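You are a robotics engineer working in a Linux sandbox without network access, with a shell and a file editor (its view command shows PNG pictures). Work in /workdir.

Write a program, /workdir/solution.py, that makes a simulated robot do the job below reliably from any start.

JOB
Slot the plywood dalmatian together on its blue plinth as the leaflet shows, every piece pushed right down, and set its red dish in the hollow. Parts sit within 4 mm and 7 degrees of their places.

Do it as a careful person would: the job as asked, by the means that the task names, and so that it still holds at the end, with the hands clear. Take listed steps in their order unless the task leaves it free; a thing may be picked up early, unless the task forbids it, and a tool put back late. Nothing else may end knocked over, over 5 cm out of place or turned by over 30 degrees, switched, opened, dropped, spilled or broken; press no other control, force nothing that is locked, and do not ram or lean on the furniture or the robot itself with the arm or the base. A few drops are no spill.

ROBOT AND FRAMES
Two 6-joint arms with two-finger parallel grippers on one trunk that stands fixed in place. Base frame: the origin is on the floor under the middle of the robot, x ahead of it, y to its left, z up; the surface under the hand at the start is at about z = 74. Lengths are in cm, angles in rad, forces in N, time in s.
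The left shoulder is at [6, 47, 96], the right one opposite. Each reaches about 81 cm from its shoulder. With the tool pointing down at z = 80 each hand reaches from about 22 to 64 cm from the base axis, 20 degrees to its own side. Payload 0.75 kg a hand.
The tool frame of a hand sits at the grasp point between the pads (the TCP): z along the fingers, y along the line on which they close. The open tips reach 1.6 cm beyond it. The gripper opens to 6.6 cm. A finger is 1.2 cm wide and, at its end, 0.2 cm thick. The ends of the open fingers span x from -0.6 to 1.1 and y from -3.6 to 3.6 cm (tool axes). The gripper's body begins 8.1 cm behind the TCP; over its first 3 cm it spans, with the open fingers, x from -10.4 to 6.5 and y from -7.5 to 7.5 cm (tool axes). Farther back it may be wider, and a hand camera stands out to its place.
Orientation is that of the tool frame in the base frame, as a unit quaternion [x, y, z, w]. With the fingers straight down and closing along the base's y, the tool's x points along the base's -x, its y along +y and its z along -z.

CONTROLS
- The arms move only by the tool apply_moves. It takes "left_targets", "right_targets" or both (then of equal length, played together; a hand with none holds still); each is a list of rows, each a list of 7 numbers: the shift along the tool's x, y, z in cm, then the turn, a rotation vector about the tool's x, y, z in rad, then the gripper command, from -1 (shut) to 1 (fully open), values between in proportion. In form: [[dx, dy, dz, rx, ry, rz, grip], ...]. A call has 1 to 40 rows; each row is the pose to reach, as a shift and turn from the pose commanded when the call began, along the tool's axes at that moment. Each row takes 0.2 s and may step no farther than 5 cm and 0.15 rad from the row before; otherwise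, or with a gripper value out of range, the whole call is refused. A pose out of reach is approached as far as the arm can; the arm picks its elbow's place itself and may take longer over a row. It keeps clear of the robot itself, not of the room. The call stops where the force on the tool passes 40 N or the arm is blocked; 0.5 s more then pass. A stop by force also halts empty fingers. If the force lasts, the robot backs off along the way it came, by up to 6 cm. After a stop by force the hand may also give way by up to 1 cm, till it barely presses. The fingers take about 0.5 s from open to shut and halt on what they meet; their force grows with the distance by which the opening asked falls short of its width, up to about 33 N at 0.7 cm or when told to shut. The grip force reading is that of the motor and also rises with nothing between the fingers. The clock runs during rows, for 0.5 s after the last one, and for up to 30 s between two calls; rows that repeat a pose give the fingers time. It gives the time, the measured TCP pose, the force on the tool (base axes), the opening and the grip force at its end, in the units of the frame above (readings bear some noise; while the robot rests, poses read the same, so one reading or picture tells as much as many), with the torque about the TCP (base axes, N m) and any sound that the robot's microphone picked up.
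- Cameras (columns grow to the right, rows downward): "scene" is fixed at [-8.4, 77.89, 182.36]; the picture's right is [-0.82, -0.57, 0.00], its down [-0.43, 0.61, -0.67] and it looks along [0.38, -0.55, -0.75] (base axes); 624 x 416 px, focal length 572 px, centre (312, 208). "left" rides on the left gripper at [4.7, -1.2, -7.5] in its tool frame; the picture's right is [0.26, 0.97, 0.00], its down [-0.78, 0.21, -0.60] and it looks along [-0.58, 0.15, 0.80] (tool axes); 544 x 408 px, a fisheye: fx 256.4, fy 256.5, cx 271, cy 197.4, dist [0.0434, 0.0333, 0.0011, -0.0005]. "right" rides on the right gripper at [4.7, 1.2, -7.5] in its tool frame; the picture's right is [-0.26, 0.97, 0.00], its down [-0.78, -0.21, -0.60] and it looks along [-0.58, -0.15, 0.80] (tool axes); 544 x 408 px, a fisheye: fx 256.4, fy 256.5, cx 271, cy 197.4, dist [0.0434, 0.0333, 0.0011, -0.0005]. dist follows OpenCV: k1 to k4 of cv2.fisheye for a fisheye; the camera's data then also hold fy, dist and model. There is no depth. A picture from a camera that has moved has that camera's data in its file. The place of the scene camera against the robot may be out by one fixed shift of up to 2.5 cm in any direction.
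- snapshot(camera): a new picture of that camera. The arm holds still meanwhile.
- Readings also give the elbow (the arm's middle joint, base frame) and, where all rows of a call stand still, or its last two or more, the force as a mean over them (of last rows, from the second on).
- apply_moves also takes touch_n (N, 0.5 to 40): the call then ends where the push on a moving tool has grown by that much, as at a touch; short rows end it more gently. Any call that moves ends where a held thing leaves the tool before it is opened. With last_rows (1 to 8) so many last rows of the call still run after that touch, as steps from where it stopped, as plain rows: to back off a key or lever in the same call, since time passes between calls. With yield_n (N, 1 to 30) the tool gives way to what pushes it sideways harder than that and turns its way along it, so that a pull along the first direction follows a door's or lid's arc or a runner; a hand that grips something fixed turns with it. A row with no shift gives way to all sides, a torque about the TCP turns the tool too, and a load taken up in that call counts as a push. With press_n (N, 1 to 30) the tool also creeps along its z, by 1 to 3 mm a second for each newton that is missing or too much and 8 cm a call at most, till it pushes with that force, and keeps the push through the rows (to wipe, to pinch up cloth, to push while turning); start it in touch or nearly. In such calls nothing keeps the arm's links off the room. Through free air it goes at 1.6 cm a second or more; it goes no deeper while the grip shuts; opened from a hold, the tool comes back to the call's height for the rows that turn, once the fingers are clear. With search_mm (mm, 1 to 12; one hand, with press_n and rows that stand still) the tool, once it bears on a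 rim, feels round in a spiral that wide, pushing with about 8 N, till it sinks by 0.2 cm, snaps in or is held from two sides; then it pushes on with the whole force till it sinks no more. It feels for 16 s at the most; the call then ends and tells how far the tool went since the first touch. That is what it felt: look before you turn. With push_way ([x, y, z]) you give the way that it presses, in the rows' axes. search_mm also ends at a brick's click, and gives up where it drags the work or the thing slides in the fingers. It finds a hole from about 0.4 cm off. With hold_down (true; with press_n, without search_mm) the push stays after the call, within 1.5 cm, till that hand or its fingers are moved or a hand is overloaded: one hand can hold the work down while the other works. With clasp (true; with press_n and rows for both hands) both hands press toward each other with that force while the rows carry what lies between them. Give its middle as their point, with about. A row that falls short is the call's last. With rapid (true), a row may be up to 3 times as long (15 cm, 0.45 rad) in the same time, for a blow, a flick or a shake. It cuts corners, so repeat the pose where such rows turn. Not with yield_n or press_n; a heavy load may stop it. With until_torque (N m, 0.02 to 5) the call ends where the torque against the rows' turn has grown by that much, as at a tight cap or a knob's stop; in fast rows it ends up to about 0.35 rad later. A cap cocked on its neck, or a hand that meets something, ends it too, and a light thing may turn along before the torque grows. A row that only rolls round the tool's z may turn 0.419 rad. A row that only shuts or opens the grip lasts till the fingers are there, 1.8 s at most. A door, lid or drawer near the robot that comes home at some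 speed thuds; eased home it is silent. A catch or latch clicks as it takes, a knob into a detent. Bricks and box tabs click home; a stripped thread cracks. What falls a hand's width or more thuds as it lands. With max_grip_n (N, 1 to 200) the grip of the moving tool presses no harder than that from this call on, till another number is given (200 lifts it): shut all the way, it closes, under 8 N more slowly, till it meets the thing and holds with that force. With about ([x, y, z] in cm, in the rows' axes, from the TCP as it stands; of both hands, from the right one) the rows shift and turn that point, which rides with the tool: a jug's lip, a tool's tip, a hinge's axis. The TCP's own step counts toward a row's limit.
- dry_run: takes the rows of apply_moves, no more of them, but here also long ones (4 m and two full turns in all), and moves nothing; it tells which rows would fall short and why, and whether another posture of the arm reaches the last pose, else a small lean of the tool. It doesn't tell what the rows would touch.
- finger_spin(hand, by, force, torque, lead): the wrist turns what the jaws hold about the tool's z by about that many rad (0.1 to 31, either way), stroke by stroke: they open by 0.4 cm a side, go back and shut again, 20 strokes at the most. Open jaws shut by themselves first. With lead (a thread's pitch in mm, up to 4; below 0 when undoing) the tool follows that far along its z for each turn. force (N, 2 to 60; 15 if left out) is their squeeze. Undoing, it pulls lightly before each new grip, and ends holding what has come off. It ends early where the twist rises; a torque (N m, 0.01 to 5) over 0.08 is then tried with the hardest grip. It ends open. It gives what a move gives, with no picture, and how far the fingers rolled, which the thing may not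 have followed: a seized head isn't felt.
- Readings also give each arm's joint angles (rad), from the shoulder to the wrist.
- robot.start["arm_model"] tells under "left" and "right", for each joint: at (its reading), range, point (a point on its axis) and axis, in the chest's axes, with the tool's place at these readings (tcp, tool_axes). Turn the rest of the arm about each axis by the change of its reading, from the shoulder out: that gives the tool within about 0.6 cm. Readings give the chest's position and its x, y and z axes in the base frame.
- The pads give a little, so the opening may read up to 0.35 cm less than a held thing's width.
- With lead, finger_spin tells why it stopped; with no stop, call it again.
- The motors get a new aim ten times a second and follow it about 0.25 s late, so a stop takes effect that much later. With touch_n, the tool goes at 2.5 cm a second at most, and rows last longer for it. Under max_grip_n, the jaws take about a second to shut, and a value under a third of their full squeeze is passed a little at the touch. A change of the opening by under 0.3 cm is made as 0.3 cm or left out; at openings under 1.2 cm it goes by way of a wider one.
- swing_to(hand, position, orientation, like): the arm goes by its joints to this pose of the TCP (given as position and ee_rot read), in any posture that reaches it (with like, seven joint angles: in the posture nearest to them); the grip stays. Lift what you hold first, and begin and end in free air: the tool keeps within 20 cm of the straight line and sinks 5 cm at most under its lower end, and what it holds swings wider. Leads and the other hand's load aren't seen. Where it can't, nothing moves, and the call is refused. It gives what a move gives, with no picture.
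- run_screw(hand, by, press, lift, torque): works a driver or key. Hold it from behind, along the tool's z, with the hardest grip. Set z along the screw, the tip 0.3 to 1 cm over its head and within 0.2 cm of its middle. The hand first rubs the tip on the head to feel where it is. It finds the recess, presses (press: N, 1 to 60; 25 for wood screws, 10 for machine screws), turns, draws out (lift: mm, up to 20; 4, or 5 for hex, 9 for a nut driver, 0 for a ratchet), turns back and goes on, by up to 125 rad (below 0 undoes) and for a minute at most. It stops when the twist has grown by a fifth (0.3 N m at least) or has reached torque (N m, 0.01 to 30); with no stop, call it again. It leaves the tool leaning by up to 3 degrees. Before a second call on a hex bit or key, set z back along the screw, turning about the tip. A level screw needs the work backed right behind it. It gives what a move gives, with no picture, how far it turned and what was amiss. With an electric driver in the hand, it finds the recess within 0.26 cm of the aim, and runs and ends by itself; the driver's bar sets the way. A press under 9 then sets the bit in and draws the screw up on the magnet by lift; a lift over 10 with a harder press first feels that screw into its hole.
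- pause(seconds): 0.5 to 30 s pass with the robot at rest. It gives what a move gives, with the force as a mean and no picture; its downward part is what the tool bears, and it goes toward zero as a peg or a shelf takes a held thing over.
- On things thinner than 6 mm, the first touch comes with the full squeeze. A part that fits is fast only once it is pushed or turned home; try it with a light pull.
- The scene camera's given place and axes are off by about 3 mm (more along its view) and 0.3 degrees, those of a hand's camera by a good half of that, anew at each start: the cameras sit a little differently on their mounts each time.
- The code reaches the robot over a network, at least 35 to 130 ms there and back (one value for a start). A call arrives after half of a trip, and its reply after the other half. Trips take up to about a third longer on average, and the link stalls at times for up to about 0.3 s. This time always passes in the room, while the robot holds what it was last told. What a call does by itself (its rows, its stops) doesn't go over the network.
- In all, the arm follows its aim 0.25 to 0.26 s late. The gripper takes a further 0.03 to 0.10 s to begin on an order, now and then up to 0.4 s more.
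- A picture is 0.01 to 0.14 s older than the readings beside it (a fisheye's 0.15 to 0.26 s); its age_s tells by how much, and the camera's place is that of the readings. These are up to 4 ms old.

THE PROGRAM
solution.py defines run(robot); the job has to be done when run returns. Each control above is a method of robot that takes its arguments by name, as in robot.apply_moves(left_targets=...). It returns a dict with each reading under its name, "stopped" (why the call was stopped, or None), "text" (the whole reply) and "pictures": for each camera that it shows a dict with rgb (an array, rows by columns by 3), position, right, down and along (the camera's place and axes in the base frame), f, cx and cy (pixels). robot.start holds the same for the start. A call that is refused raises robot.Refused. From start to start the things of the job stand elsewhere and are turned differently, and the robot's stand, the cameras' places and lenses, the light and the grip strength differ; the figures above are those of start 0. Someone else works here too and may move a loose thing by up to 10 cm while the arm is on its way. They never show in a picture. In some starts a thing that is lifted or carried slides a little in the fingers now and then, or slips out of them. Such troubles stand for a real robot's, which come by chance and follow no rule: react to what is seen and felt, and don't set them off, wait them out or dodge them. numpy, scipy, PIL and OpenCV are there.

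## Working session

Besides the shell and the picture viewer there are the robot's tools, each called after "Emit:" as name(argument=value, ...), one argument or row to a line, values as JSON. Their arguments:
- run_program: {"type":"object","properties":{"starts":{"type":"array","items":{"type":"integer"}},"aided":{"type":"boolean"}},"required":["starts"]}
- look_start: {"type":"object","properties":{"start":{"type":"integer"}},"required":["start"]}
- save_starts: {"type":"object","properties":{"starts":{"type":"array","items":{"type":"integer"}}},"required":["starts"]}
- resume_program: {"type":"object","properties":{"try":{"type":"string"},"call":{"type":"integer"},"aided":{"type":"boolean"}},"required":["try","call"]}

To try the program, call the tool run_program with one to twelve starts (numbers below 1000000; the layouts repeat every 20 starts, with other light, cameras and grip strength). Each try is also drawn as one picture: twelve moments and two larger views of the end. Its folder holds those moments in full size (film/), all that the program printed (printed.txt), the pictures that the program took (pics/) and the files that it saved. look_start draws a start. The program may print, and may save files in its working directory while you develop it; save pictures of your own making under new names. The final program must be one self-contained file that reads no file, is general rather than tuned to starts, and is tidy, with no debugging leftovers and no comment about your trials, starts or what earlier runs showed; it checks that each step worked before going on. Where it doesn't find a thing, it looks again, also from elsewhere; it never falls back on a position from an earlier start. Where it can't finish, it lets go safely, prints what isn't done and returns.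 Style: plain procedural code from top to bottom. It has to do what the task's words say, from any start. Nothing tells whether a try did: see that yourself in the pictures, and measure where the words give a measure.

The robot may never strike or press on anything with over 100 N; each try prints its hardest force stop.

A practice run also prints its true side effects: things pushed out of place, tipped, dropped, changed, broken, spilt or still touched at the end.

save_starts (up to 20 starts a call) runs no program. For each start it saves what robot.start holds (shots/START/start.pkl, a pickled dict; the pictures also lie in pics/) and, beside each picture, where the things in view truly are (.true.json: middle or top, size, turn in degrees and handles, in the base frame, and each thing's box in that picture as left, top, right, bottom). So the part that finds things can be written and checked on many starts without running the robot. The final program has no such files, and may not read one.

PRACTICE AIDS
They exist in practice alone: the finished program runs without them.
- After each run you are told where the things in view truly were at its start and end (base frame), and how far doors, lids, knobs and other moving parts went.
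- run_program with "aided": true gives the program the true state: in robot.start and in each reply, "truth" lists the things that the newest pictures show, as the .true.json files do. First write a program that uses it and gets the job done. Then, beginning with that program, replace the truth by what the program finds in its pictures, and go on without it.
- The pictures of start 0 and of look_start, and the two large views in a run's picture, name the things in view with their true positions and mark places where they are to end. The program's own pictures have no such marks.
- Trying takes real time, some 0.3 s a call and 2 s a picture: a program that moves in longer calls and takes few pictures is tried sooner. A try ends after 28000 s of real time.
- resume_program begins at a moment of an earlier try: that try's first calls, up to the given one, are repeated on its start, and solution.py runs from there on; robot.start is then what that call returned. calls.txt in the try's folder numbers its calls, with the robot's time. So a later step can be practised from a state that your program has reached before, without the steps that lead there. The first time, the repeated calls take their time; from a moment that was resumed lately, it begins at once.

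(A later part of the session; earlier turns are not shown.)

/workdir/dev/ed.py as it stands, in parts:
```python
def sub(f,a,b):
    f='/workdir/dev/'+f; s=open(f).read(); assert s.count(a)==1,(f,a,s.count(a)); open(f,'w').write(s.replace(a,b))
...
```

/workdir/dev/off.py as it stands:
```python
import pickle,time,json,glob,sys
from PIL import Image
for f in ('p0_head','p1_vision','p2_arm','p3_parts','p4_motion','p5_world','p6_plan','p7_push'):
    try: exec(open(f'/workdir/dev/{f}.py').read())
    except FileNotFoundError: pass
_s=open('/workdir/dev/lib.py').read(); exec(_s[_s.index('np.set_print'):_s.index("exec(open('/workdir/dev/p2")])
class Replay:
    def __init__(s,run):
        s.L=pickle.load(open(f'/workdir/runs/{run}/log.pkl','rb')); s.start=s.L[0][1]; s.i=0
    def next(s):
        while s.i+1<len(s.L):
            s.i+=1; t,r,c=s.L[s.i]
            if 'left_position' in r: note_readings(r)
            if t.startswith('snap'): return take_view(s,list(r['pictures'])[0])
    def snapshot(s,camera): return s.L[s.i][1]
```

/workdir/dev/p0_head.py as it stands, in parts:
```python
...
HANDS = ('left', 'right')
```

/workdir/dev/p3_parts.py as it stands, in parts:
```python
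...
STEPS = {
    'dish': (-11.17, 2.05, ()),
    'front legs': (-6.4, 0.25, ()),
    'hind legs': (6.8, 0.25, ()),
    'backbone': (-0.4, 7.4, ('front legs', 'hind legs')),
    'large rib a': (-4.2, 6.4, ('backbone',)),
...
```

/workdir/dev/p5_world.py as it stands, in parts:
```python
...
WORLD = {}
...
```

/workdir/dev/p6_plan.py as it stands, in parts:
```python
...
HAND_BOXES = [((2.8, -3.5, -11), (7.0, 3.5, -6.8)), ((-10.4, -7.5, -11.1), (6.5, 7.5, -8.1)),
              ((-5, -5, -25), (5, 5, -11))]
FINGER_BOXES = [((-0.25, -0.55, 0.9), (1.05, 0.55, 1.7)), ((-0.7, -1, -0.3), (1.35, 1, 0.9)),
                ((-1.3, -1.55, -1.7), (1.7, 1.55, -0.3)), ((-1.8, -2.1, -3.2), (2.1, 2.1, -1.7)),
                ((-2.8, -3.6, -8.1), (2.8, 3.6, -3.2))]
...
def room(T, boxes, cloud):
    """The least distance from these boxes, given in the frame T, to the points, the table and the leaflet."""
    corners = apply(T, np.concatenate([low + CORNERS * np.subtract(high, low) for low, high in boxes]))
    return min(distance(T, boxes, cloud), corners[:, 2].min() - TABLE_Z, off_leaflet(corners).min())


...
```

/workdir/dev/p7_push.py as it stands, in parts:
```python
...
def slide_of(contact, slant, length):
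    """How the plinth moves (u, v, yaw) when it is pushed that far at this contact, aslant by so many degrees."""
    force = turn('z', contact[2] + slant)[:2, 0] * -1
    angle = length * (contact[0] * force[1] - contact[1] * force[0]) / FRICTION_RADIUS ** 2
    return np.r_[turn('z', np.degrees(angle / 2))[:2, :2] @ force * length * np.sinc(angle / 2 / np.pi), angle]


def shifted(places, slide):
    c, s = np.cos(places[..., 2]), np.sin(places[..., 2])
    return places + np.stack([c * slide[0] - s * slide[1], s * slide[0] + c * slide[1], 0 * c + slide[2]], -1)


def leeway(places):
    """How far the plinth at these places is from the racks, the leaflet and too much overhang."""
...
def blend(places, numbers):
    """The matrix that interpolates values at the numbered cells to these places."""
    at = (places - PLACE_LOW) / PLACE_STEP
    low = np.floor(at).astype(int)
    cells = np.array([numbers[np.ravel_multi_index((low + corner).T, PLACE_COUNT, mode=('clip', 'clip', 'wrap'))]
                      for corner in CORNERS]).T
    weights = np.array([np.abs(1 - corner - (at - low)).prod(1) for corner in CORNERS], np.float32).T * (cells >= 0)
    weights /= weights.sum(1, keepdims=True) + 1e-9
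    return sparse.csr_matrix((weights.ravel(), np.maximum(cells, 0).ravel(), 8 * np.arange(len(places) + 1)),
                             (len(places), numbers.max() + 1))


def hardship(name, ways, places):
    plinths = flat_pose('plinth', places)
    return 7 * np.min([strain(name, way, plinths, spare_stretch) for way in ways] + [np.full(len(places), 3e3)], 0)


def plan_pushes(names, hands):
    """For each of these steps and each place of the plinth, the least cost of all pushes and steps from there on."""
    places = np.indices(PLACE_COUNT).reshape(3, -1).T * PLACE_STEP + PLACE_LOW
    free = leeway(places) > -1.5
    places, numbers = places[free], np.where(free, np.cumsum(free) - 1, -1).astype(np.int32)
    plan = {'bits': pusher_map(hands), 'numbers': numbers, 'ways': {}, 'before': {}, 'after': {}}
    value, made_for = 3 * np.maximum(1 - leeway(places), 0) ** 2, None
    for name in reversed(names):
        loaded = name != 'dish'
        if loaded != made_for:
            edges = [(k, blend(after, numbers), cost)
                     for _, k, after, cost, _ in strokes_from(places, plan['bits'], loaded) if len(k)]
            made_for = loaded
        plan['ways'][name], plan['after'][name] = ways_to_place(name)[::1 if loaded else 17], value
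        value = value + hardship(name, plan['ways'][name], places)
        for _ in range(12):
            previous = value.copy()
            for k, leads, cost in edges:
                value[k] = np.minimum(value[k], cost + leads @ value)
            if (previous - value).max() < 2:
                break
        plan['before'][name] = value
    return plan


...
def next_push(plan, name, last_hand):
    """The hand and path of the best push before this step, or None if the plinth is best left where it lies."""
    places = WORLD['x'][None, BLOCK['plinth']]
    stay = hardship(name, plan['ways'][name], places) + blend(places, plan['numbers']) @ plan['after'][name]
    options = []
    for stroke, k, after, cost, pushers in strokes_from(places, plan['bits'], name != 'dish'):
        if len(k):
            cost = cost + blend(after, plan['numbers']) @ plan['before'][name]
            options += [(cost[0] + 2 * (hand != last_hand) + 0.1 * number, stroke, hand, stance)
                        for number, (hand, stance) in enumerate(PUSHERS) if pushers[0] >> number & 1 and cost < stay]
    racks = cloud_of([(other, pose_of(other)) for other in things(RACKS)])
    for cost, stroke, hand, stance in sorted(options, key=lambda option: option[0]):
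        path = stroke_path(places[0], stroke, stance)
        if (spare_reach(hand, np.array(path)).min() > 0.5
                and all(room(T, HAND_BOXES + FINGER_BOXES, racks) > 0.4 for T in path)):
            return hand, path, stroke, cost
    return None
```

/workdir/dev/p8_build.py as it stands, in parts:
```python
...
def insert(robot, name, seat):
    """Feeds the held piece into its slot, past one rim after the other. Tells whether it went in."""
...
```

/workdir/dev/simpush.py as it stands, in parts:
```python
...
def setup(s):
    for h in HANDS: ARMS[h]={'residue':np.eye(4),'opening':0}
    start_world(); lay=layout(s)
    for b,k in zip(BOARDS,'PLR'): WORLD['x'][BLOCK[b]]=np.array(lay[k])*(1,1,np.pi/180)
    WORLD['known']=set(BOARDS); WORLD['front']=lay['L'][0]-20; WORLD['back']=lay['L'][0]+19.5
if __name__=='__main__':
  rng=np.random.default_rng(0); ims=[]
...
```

View /workdir/start0/pics/000_scene.png

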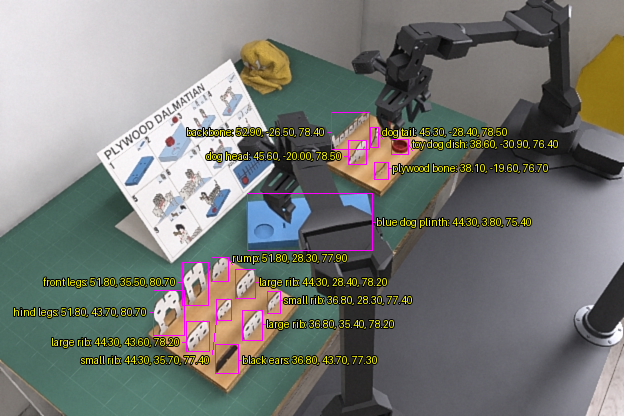

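```bash
cd /workdir && cat dev/ed.py && python3 - <<'E'
import sys; sys.path.insert(0,'dev')
from ed import *
sub('dev/p7_push.py','''                and all(room(T, HAND_BOXES + FINGER_BOXES, racks) > 0.4 for T in path)):
            return hand, path, stroke, cost
''','''                and all(room(T, HAND_BOXES + FINGER_BOXES, racks) > 0.4 for T in path)):
            here, value = blend(places, plan['numbers']).indices, plan['before'][name]
            value[here] = np.maximum(value[here], cost + 5)
            return hand, path, stroke, cost
''')
E
time python3 dev/simpush.py 12 17 19 11 15
```

```text
def sub(f,a,b):
    f='/workdir/dev/'+f; s=open(f).read(); assert s.count(a)==1,(f,a,s.count(a)); open(f,'w').write(s.replace(a,b))
def cut(f,a,b,new):
    f='/workdir/dev/'+f; s=open(f).read(); assert s.count(a)==1,(f,a,s.count(a)); i=s.index(a); j=s.index(b,i+1) if b else len(s); open(f,'w').write(s[:i]+new+s[j:])
12 12+12s [194.] lee 3.2 0.0 35 r1.5 l9 l3 r3 l6 l3 l1.5 l1.5 r1.5 l1.5 r1.5 l1.5 r1.5 l1.5 r1.5 l1.5 r1.5 l1.5 r1.5 l1.5 r1.5 l1.5 r1.5 l1.5 r1.5 l1.5 l1.5 r1.5 l1.5 r1.5 [collar]l1.5 l4.5 [rump]r6 [tail]l6 l3 [ 37.88  -7.66 -85.07] [('backbone', 2.0), ('hind legs', 2.8), ('rump', 2.9)]
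17 13+74s [172.] lee 2.4 -0.8 210 r3 l4.5 l9 l6 l1.5 l3 l1.5 l1.5 r1.5 r1.5 l1.5 r1.5 r1.5 l1.5 l4.5 l1.5 r1.5 r1.5 l1.5 l1.5 r1.5 l1.5 r1.5 l1.5 r1.5 l1.5 r1.5 l1.5 r1.5 l1.5 [hind legs]r1.5 l1.5 r1.5 l1.5 r1.5 l1.5 r1.5 l1.5 r1.5 l1.5 l1.5 r1.5 r1.5 l1.5 r1.5 l1.5 r1.5 l1.5 r1.5 l1.5 r1.5 l1.5 r1.5 l1.5 r1.5 l1.5 r1.5 l1.5 r1.5 l1.5 [large rib b]r1.5 l1.5 r1.5 l1.5 r1.5 l1.5 r1.5 l1.5 r1.5 l1.5 r1.5 l1.5 r1.5 l1.5 r1.5 l1.5 r1.5 l1.5 r1.5 l1.5 r1.5 l1.5 r1.5 l1.5 r1.5 l1.5 r1.5 l1.5 r1.5 l1.5 [large rib c]r1.5 l1.5 r1.5 r1.5 l1.5 r1.5 l1.5 l1.5 r1.5 r1.5 l1.5 r1.5 l1.5 r1.5 l1.5 r1.5 l1.5 r1.5 l1.5 r1.5 l1.5 r1.5 l1.5 r1.5 l1.5 r1.5 l1.5 r1.5 l1.5 r1.5 [small rib a]l1.5 r1.5 l1.5 r1.5 l1.5 r1.5 l1.5 r1.5 l1.5 r1.5 l1.5 r1.5 l1.5 r1.5 l1.5 r1.5 l1.5 r1.5 l1.5 r1.5 l1.5 r1.5 l1.5 r1.5 l1.5 r1.5 l1.5 r1.5 l1.5 r1.5 [small rib b]l1.5 r1.5 l1.5 r1.5 l1.5 r1.5 l1.5 r1.5 l1.5 r1.5 l1.5 r1.5 l1.5 r1.5 l1.5 r1.5 l1.5 r1.5 l1.5 r1.5 l1.5 r1.5 l1.5 r1.5 l1.5 r1.5 l1.5 r1.5 l1.5 r1.5 [rump]l1.5 r1.5 l1.5 r1.5 l1.5 l1.5 r1.5 r1.5 l1.5 r1.5 l1.5 r1.5 l1.5 r1.5 l1.5 r1.5 l1.5 r1.5 l1.5 r1.5 l1.5 r1.5 l1.5 r1.5 l1.5 r1.5 l1.5 r1.5 l1.5 r1.5 [ 32.83 -10.51 -95.91] [('hind legs', None), ('small rib a', None), ('small rib b', None)]
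19 11+12s [199.] lee 2.2 -0.0 34 l6 l1.5 l1.5 l1.5 l1.5 l1.5 l1.5 l1.5 l1.5 l1.5 l1.5 l1.5 l1.5 l1.5 l1.5 l1.5 l1.5 l1.5 l1.5 l1.5 l1.5 l1.5 l1.5 l1.5 l1.5 l1.5 l1.5 l1.5 l1.5 l1.5 [small rib a]r4.5 [collar]r12 l3 l12 [40.73 -0.84  2.41] [('tail', 0.6), ('dish', 3.0), ('head', 4.4)]
11 13+7s [158.] lee 2.2 0.0 5 r3 l9 l6 l3 l4.5 [  35.36    2.79 -179.6 ] [('head', 2.4), ('bone', 3.4), ('dish', 4.0)]
15 11+7s [115.] lee 2.8 -0.1 5 l12 l9 l9 l3 l9 [31.15  2.99 16.14] [('tail', 2.3), ('backbone', 3.6), ('head', 4.0)]Traceback (most recent call last):
  File "<stdin>", line 3, in <module>
  File "/workdir/dev/ed.py", line 2, in sub
    f='/workdir/dev/'+f; s=open(f).read(); assert s.count(a)==1,(f,a,s.count(a)); open(f,'w').write(s.replace(a,b))
                           ~~~~^^^
FileNotFoundError: [Errno 2] No such file or directory: '/workdir/dev/dev/p7_push.py'

real	2m54.204s
user	2m53.878s
sys	0m0.291s
```

```bash
cd /workdir && python3 - <<'E' && time python3 dev/simpush.py 12 17 19
import sys; sys.path.insert(0,'dev')
from ed import *
sub('p7_push.py','''                and all(room(T, HAND_BOXES + FINGER_BOXES, racks) > 0.4 for T in path)):
            return hand, path, stroke, cost
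''','''                and all(room(T, HAND_BOXES + FINGER_BOXES, racks) > 0.4 for T in path)):
            here, value = blend(places, plan['numbers']).indices, plan['before'][name]
            value[here] = np.maximum(value[here], cost + 5)
            return hand, path, stroke, cost
''')
E
```

```text
12 12+15s [194.] lee 3.2 -0.0 37 r1.5 l9 l3 r3 l6 l3 l1.5 l1.5 l1.5 r1.5 r1.5 r1.5 r1.5 r1.5 l3 l1.5 l1.5 l1.5 l1.5 l1.5 l1.5 l1.5 l1.5 r4.5 r1.5 r1.5 r1.5 r3 r1.5 r1.5 [front legs]l1.5 l1.5 [hind legs]l1.5 [collar]l1.5 l4.5 [rump]r6 [tail]l9 [ 38.65  -7.16 -90.38] [('dish', None), ('backbone', 2.0), ('bone', 2.4)]
17 15+15s [172.] lee 2.4 -0.6 33 r3 l4.5 l4.5 l4.5 l6 l3 l6 r1.5 r1.5 r1.5 l1.5 l1.5 l1.5 l1.5 l1.5 l1.5 l1.5 r1.5 [hind legs]l1.5 r3 r1.5 l1.5 l1.5 r4.5 r1.5 r3 l1.5 r3 [collar]l3 [rump]r9 [bone]r4.5 r12 l6 [ 46.72   5.45 -40.58] [('hind legs', 3.4), ('front legs', 3.7), ('collar', 3.7)]
19 13+18s [199.] lee 2.2 -0.6 50 l6 l3 l1.5 l1.5 l1.5 l1.5 l1.5 l1.5 l1.5 l1.5 l1.5 l3 l1.5 l4.5 l1.5 l1.5 l6 l1.5 l4.5 l1.5 l3 l1.5 l3 l1.5 l1.5 l1.5 l1.5 l6 [front legs]l1.5 l1.5 r4.5 r1.5 l1.5 r3 [hind legs]l3 l1.5 l1.5 l1.5 r4.5 r1.5 r1.5 r1.5 r1.5 r3 r1.5 r1.5 r1.5 r1.5 [bone]l1.5 l4.5 [ 32.31  -8.97 -88.27] [('rump', 1.0), ('front legs', 2.2), ('collar', 2.5)]
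real	1m28.561s
user	1m27.716s
sys	0m0.213s
```

```bash
cd /workdir && cat > /tmp/d.py <<'E'
import sys
src=open('/workdir/dev/simpush.py').read(); exec(src[:src.index("if __name__")])
for s in (19,12,17):
    setup(s); plan=plan_pushes(list(STEPS),HANDS); name='dish'; hand=None
    print('layout',s,WORLD['x'][24:33].reshape(3,3)*[1,1,57.3],WORLD['front'],WORLD['back'])
    for n in range(12):
        places=WORLD['x'][None,24:27]; B=blend(places,plan['numbers'])
        hs={m:int(hardship(m,plan['ways'][m],places)[0]) for m in STEPS}
        print(n,places*[1,1,57.3],'lee',leeway(places),'before',B@plan['before'][name],plan['before'][name][B.indices].round(),'after',B@plan['after'][name],{k:v for k,v in hs.items() if v>100})
        r=next_push(plan,name,hand)
        if r is None: break
        hand,path,stroke,cost=r; print('    ',hand,stroke,round(cost))
        WORLD['x'][24:27]=shifted(WORLD['x'][24:27],slide_of(*stroke))
E
python3 /tmp/d.py
```

```text
layout 19 [[ 43.6   10.   -62.  ]
 [ 48.5   41.5  -90.01]
 [ 49.4  -20.44 -89.01]] 28.5 68.0
0 [[ 43.6  10.  -62. ]] lee [2.23] before [199.26] [199. 198. 201. 199. 200. 200. 202. 200.] after [219.84] {'dish': 2271, 'backbone': 2435, 'collar': 2559, 'rump': 2150, 'tail': 2383, 'head': 3258, 'bone': 2910}
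     left ((13.3, 6.5, 90), 0, np.float64(6.0)) 201
1 [[ 37.95   8.05 -79.87]] lee [1.55] before [188.67] [189. 188. 197. 196. 188. 193. 193. 196.] after [187.95] {'dish': 2165, 'collar': 2782, 'head': 2432, 'bone': 3312}
     left ((-15, 0, 180), 0, np.float64(1.5)) 188
2 [[ 38.22   6.57 -79.87]] lee [0.05] before [178.75] [167. 159. 188. 191. 159. 153. 191. 189.] after [191.84] {'collar': 2597, 'head': 2287, 'bone': 3124}
     left ((-9, 6.5, 90), 0, np.float64(1.5)) 185
3 [[ 36.75   6.27 -76.84]] lee [-0.05] before [174.73] [171. 174. 194. 194. 172. 165. 190. 189.] after [193.37] {'collar': 2386, 'head': 2169, 'bone': 2903}
     left ((-9, 6.5, 90), 0, np.float64(1.5)) 189
4 [[ 35.3    5.89 -73.82]] lee [-0.13] before [182.71] [148. 171. 188. 173. 143. 166. 194. 186.] after [191.48] {'collar': 2170, 'bone': 2676}
     left ((9, -6.5, -90), 0, np.float64(1.5)) 192
5 [[ 36.73   6.34 -70.8 ]] lee [-0.21] before [182.35] [197. 197. 194. 197. 194. 162. 194. 196.] after [201.11] {'collar': 2153, 'head': 2230, 'bone': 2630}
     left ((0, -6.5, -90), 0, np.float64(1.5)) 197
6 [[ 38.14   6.84 -70.8 ]] lee [-0.21] before [185.98] [190. 158. 191. 190. 190. 169. 190. 188.] after [206.92] {'collar': 2269, 'head': 2392, 'bone': 2734}
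     left ((-13.3, -6.5, -90), 0, np.float64(1.5)) 198
7 [[ 39.58   7.28 -75.27]] lee [0.16] before [192.56] [191. 203. 191. 189. 190. 186. 191. 192.] after [201.99] {'collar': 2558, 'head': 2509, 'bone': 3046}
     left ((-13.3, -6.5, -90), 0, np.float64(1.5)) 199
8 [[ 41.04   7.6  -79.73]] lee [0.55] before [191.11] [191. 186. 191. 197. 190. 187. 193. 199.] after [199.71] {'dish': 2294, 'collar': 2837, 'head': 2619, 'bone': 3346}
     left ((9, 6.5, 90), 0, np.float64(3.0)) 200
9 [[ 38.07   7.22 -85.78]] lee [0.85] before [190.34] [191. 190. 194. 189. 192. 190. 191. 189.] after [192.13] {'dish': 2161, 'collar': 2910, 'head': 2303, 'bone': 3473}
     left ((0, -6.5, -90), -20, np.float64(1.5)) 196
10 [[ 39.51   6.82 -85.03]] lee [0.32] before [190.47] [175. 168. 201. 201. 177. 168. 191. 190.] after [198.37] {'dish': 2185, 'collar': 2884, 'head': 2373, 'bone': 3434}
     left ((0, 6.5, 90), 0, np.float64(3.0)) 198
11 [[ 36.52   6.56 -85.03]] lee [0.32] before [186.97] [185. 184. 194. 193. 184. 177. 191. 191.] after [193.87] {'collar': 2740, 'bone': 3306}
     left ((-4.5, 6.5, 90), 0, np.float64(3.0)) 191
layout 12 [[  52.7     3.1  -148.01]
 [  53.5    36.5   -90.01]
 [  56.31  -24.71  -92.01]] 33.5 73.0
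0 [[  52.7     3.1  -148.01]] lee [3.17] before [194.42] [193. 189. 193. 188. 201. 188. 196. 193.] after [350.21] {'dish': 3501, 'collar': 4383, 'head': 2936, 'bone': 5019}
     right ((15, 4.8, 0), 0, np.float64(1.5)) 198
1 [[  53.96    3.91 -146.4 ]] lee [2.77] before [188.85] [203. 203. 203. 203. 203. 193. 192. 186.] after [356.69] {'dish': 3691, 'collar': 4646, 'head': 3126, 'bone': 5285}
     left ((-15, -4.8, 180), -20, np.float64(9.0)) 193
2 [[  45.74    0.37 -126.98]] lee [1.52] before [168.53] [170. 165. 171. 165. 174. 166. 172. 166.] after [267.96] {'dish': 2432, 'collar': 3882, 'bone': 4548}
     left ((-15, -4.8, 180), -20, np.float64(3.0)) 171
3 [[  43.32   -1.41 -120.5 ]] lee [0.11] before [158.8] [162. 160. 161. 156. 165. 162. 162. 159.] after [248.28] {'collar': 3312, 'bone': 3972}
     right ((15, 4.8, 0), 0, np.float64(4.5)) 161
4 [[  45.44    2.56 -115.67]] lee [0.67] before [149.06] [152. 150. 152. 147. 149. 149. 154. 149.] after [276.69] {'dish': 2563, 'collar': 3768, 'head': 2237, 'bone': 4414}
     left ((-13.3, 6.5, 90), 0, np.float64(6.0)) 156
5 [[ 39.71   4.28 -97.81]] lee [1.24] before [135.51] [140. 135. 141. 136. 137. 130. 138. 132.] after [202.57] {'dish': 2185, 'collar': 3053, 'bone': 3662}
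     left ((-15, -4.8, 180), 0, np.float64(4.5)) 136
6 [[ 39.29  -0.2  -92.97]] lee [1.06] before [127.14] [130. 126. 132. 125. 131. 110. 133. 108.] after [192.31] {'collar': 2273, 'bone': 2860}
     right ((15, 0, 0), -20, np.float64(1.5)) 130
7 [[ 39.86   1.19 -91.25]] lee [0.15] before [117.78] [127. 128. 130. 129. 132. 110. 130. 115.] after [172.49] {'collar': 2410, 'bone': 2987}
     left ((-15, 0, 180), 20, np.float64(1.5)) 135
8 [[ 40.32  -0.23 -92.97]] lee [0.03] before [122.2] [135. 135. 135. 135. 116.  39. 124.  58.] after [168.77] {'collar': 2315, 'bone': 2896}
     left ((-15, 0, 180), 0, np.float64(1.5)) 129
9 [[ 40.24  -1.73 -92.97]] lee [0.03] before [122.82] [132. 121. 135. 135. 124.  40. 134. 134.] after [174.91] {'rump': 2285, 'bone': 2700}
     left ((-15, 0, 180), 0, np.float64(1.5)) 135
10 [[ 40.16  -3.23 -92.97]] lee [0.03] before [124.99] [135. 129. 132. 127. 130. 157. 129.  23.] after [190.26] {'rump': 2476, 'bone': 2505}
     left ((-4.5, 6.5, 90), -20, np.float64(1.5)) 143
11 [[ 38.77  -2.67 -90.81]] lee [0.98] before [132.75] [135. 136. 135. 134. 134. 133. 132. 129.] after [198.59] {'rump': 2429, 'bone': 2425}
     right ((15, 4.8, 0), 20, np.float64(3.0)) 140
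layout 17 [[  49.5     8.6  -127.01]
 [  48.5    41.5   -90.01]
 [  48.7   -22.3   -99.01]] 28.5 68.0
0 [[  49.5     8.6  -127.01]] lee [2.35] before [171.65] [170. 169. 170. 171. 171. 175. 175. 172.] after [1321.97] {'dish': 3760, 'collar': 5109, 'head': 3195, 'bone': 5772}
     right ((13.3, 6.5, 90), -20, np.float64(3.0)) 177
1 [[  48.02   11.21 -133.91]] lee [2.98] before [165.26] [165. 165. 166. 164. 173. 172. 171. 169.] after [220.26] {'dish': 3919, 'collar': 5065, 'head': 3364, 'bone': 5714}
     left ((-15, 0, 180), -20, np.float64(4.5)) 173
2 [[  44.07    9.05 -128.74]] lee [1.99] before [154.27] [152. 160. 153. 159. 162. 163. 160. 162.] after [207.25] {'dish': 3359, 'collar': 4635, 'head': 2814, 'bone': 5293}
     left ((-15, -4.8, 180), -20, np.float64(9.0)) 160
3 [[  37.31    3.18 -109.32]] lee [0.2] before [134.41] [130. 134. 136. 136. 140. 143. 140. 144.] after [188.49] {'collar': 3215, 'bone': 3867}
     left ((-15, -4.8, 180), -20, np.float64(4.5)) 138
4 [[ 34.77  -0.53 -99.61]] lee [0.24] before [122.33] [121. 114. 123. 121. 122. 121. 124. 126.] after [172.47] {'collar': 2292, 'bone': 2925}
     left ((-15, 0, 180), -20, np.float64(1.5)) 123
5 [[ 34.05  -1.85 -97.89]] lee [0.38] before [115.33] [117. 107. 128. 128. 122. 114. 128. 128.] after [159.92] {'bone': 2662}
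     left ((-15, 0, 180), 0, np.float64(1.5)) 119
6 [[ 33.84  -3.33 -97.89]] lee [0.35] before [110.17] [115. 116. 116. 121. 117.  95. 116. 101.] after [153.84] {'bone': 2460}
     left ((-15, 0, 180), 0, np.float64(1.5)) 119
7 [[ 33.64  -4.82 -97.89]] lee [0.14] before [112.36] [114. 116. 124. 124. 114.  97. 124. 124.] after [153.62] {'rump': 2258, 'bone': 2259}
     left ((-15, 0, 180), 20, np.float64(1.5)) 119
8 [[ 33.93  -6.29 -99.61]] lee [0.02] before [108.49] [107. 103. 110. 123. 108.  83. 111.  89.] after [152.69] {'rump': 2397, 'bone': 2140}
     right ((15, 0, 0), 0, np.float64(1.5)) 133
9 [[ 34.18  -4.81 -99.61]] lee [0.11] before [121.67] [124. 124. 124. 124. 108. 116. 114. 116.] after [159.16] {'rump': 2205, 'bone': 2346}
     right ((15, 0, 0), 0, np.float64(1.5)) 131
10 [[ 34.43  -3.33 -99.61]] lee [0.11] before [126.1] [136. 136. 124. 124. 136. 136. 119. 107.] after [160.8] {'bone': 2547}
     left ((-13.3, 6.5, 90), -20, np.float64(1.5)) 133
11 [[ 33.1   -2.65 -94.67]] lee [0.37] before [121.76] [124.  98. 119. 104. 138. 138. 124. 138.] after [165.97] {'bone': 2399}
     left ((-15, 0, 180), 0, np.float64(1.5)) 130
```

```bash
cd /workdir && python3 - <<'E' && time python3 dev/simpush.py 12 17 19 11 15 16 2
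import sys; sys.path.insert(0,'dev')
from ed import *
sub('p7_push.py',"free = leeway(places) > -1.5","free = leeway(places) > 0")
sub('p7_push.py','''    weights /= weights.sum(1, keepdims=True) + 1e-9
    return sparse.csr_matrix((weights.ravel(), np.maximum(cells, 0).ravel(), 8 * np.arange(len(places) + 1)),
                             (len(places), numbers.max() + 1))
''','''    weights += 1e-5
    weights /= weights.sum(1, keepdims=True)
    return sparse.csr_matrix((weights.ravel(), cells.ravel() % (numbers.max() + 2), 8 * np.arange(len(places) + 1)),
                             (len(places), numbers.max() + 2))
''')
sub('p7_push.py','''    places, numbers = places[free], np.where(free, np.cumsum(free) - 1, -1).astype(np.int32)
''','''    places, numbers = np.r_[places[free], [(150, 0, 0)]], np.where(free, np.cumsum(free) - 1, -1).astype(np.int32)
''')
E
```

```text
12 8+9s [304.] lee 3.2 0.4 12 r1.5 l9 l1.5 r4.5 l9 [front legs]r4.5 [collar]l9 [rump]l1.5 r9 [head]l6 l1.5 l4.5 [ 38.17  -8.28 -87.03] [('backbone', 2.0), ('hind legs', 3.5), ('front legs', 3.7)]
17 11+7s [206.] lee 2.4 0.3 7 r6 l12 l12 l12 l3 l6 [ears]r9 [  34.7    10.4  -274.94] [('tail', 1.8), ('backbone', 3.3), ('head', 5.7)]
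19 10+6s [211.] lee 2.2 0.2 5 r6 r1.5 l9 l4.5 l3 [40.91 -0.75  7.24] [('tail', 0.4), ('backbone', 1.3), ('hind legs', 4.2)]
11 9+6s [168.] lee 2.2 0.7 4 r6 l12 l3 l3 [  36.26    3.43 -177.52] [('head', 1.7), ('bone', 1.7), ('dish', 2.6)]
15 8+6s [122.] lee 2.8 0.5 4 l12 l9 l12 l3 [31.47  3.37 11.63] [('tail', 1.9), ('backbone', 3.6), ('head', 4.0)]
16 10+7s [149.] lee 3.6 0.7 7 r9 l4.5 l6 l6 l1.5 r4.5 r6 [36.7   0.26 71.19] [('tail', 1.9), ('backbone', 4.6), ('ears', 4.7)]
2 10+7s [148.] lee 3.0 1.7 6 l9 r9 l12 r4.5 r4.5 [tail]l9 [43.14 -7.78 22.69] [('backbone', 3.4), ('tail', 4.2), ('rump', 4.4)]
real	1m53.757s
user	1m53.681s
sys	0m0.240s
```

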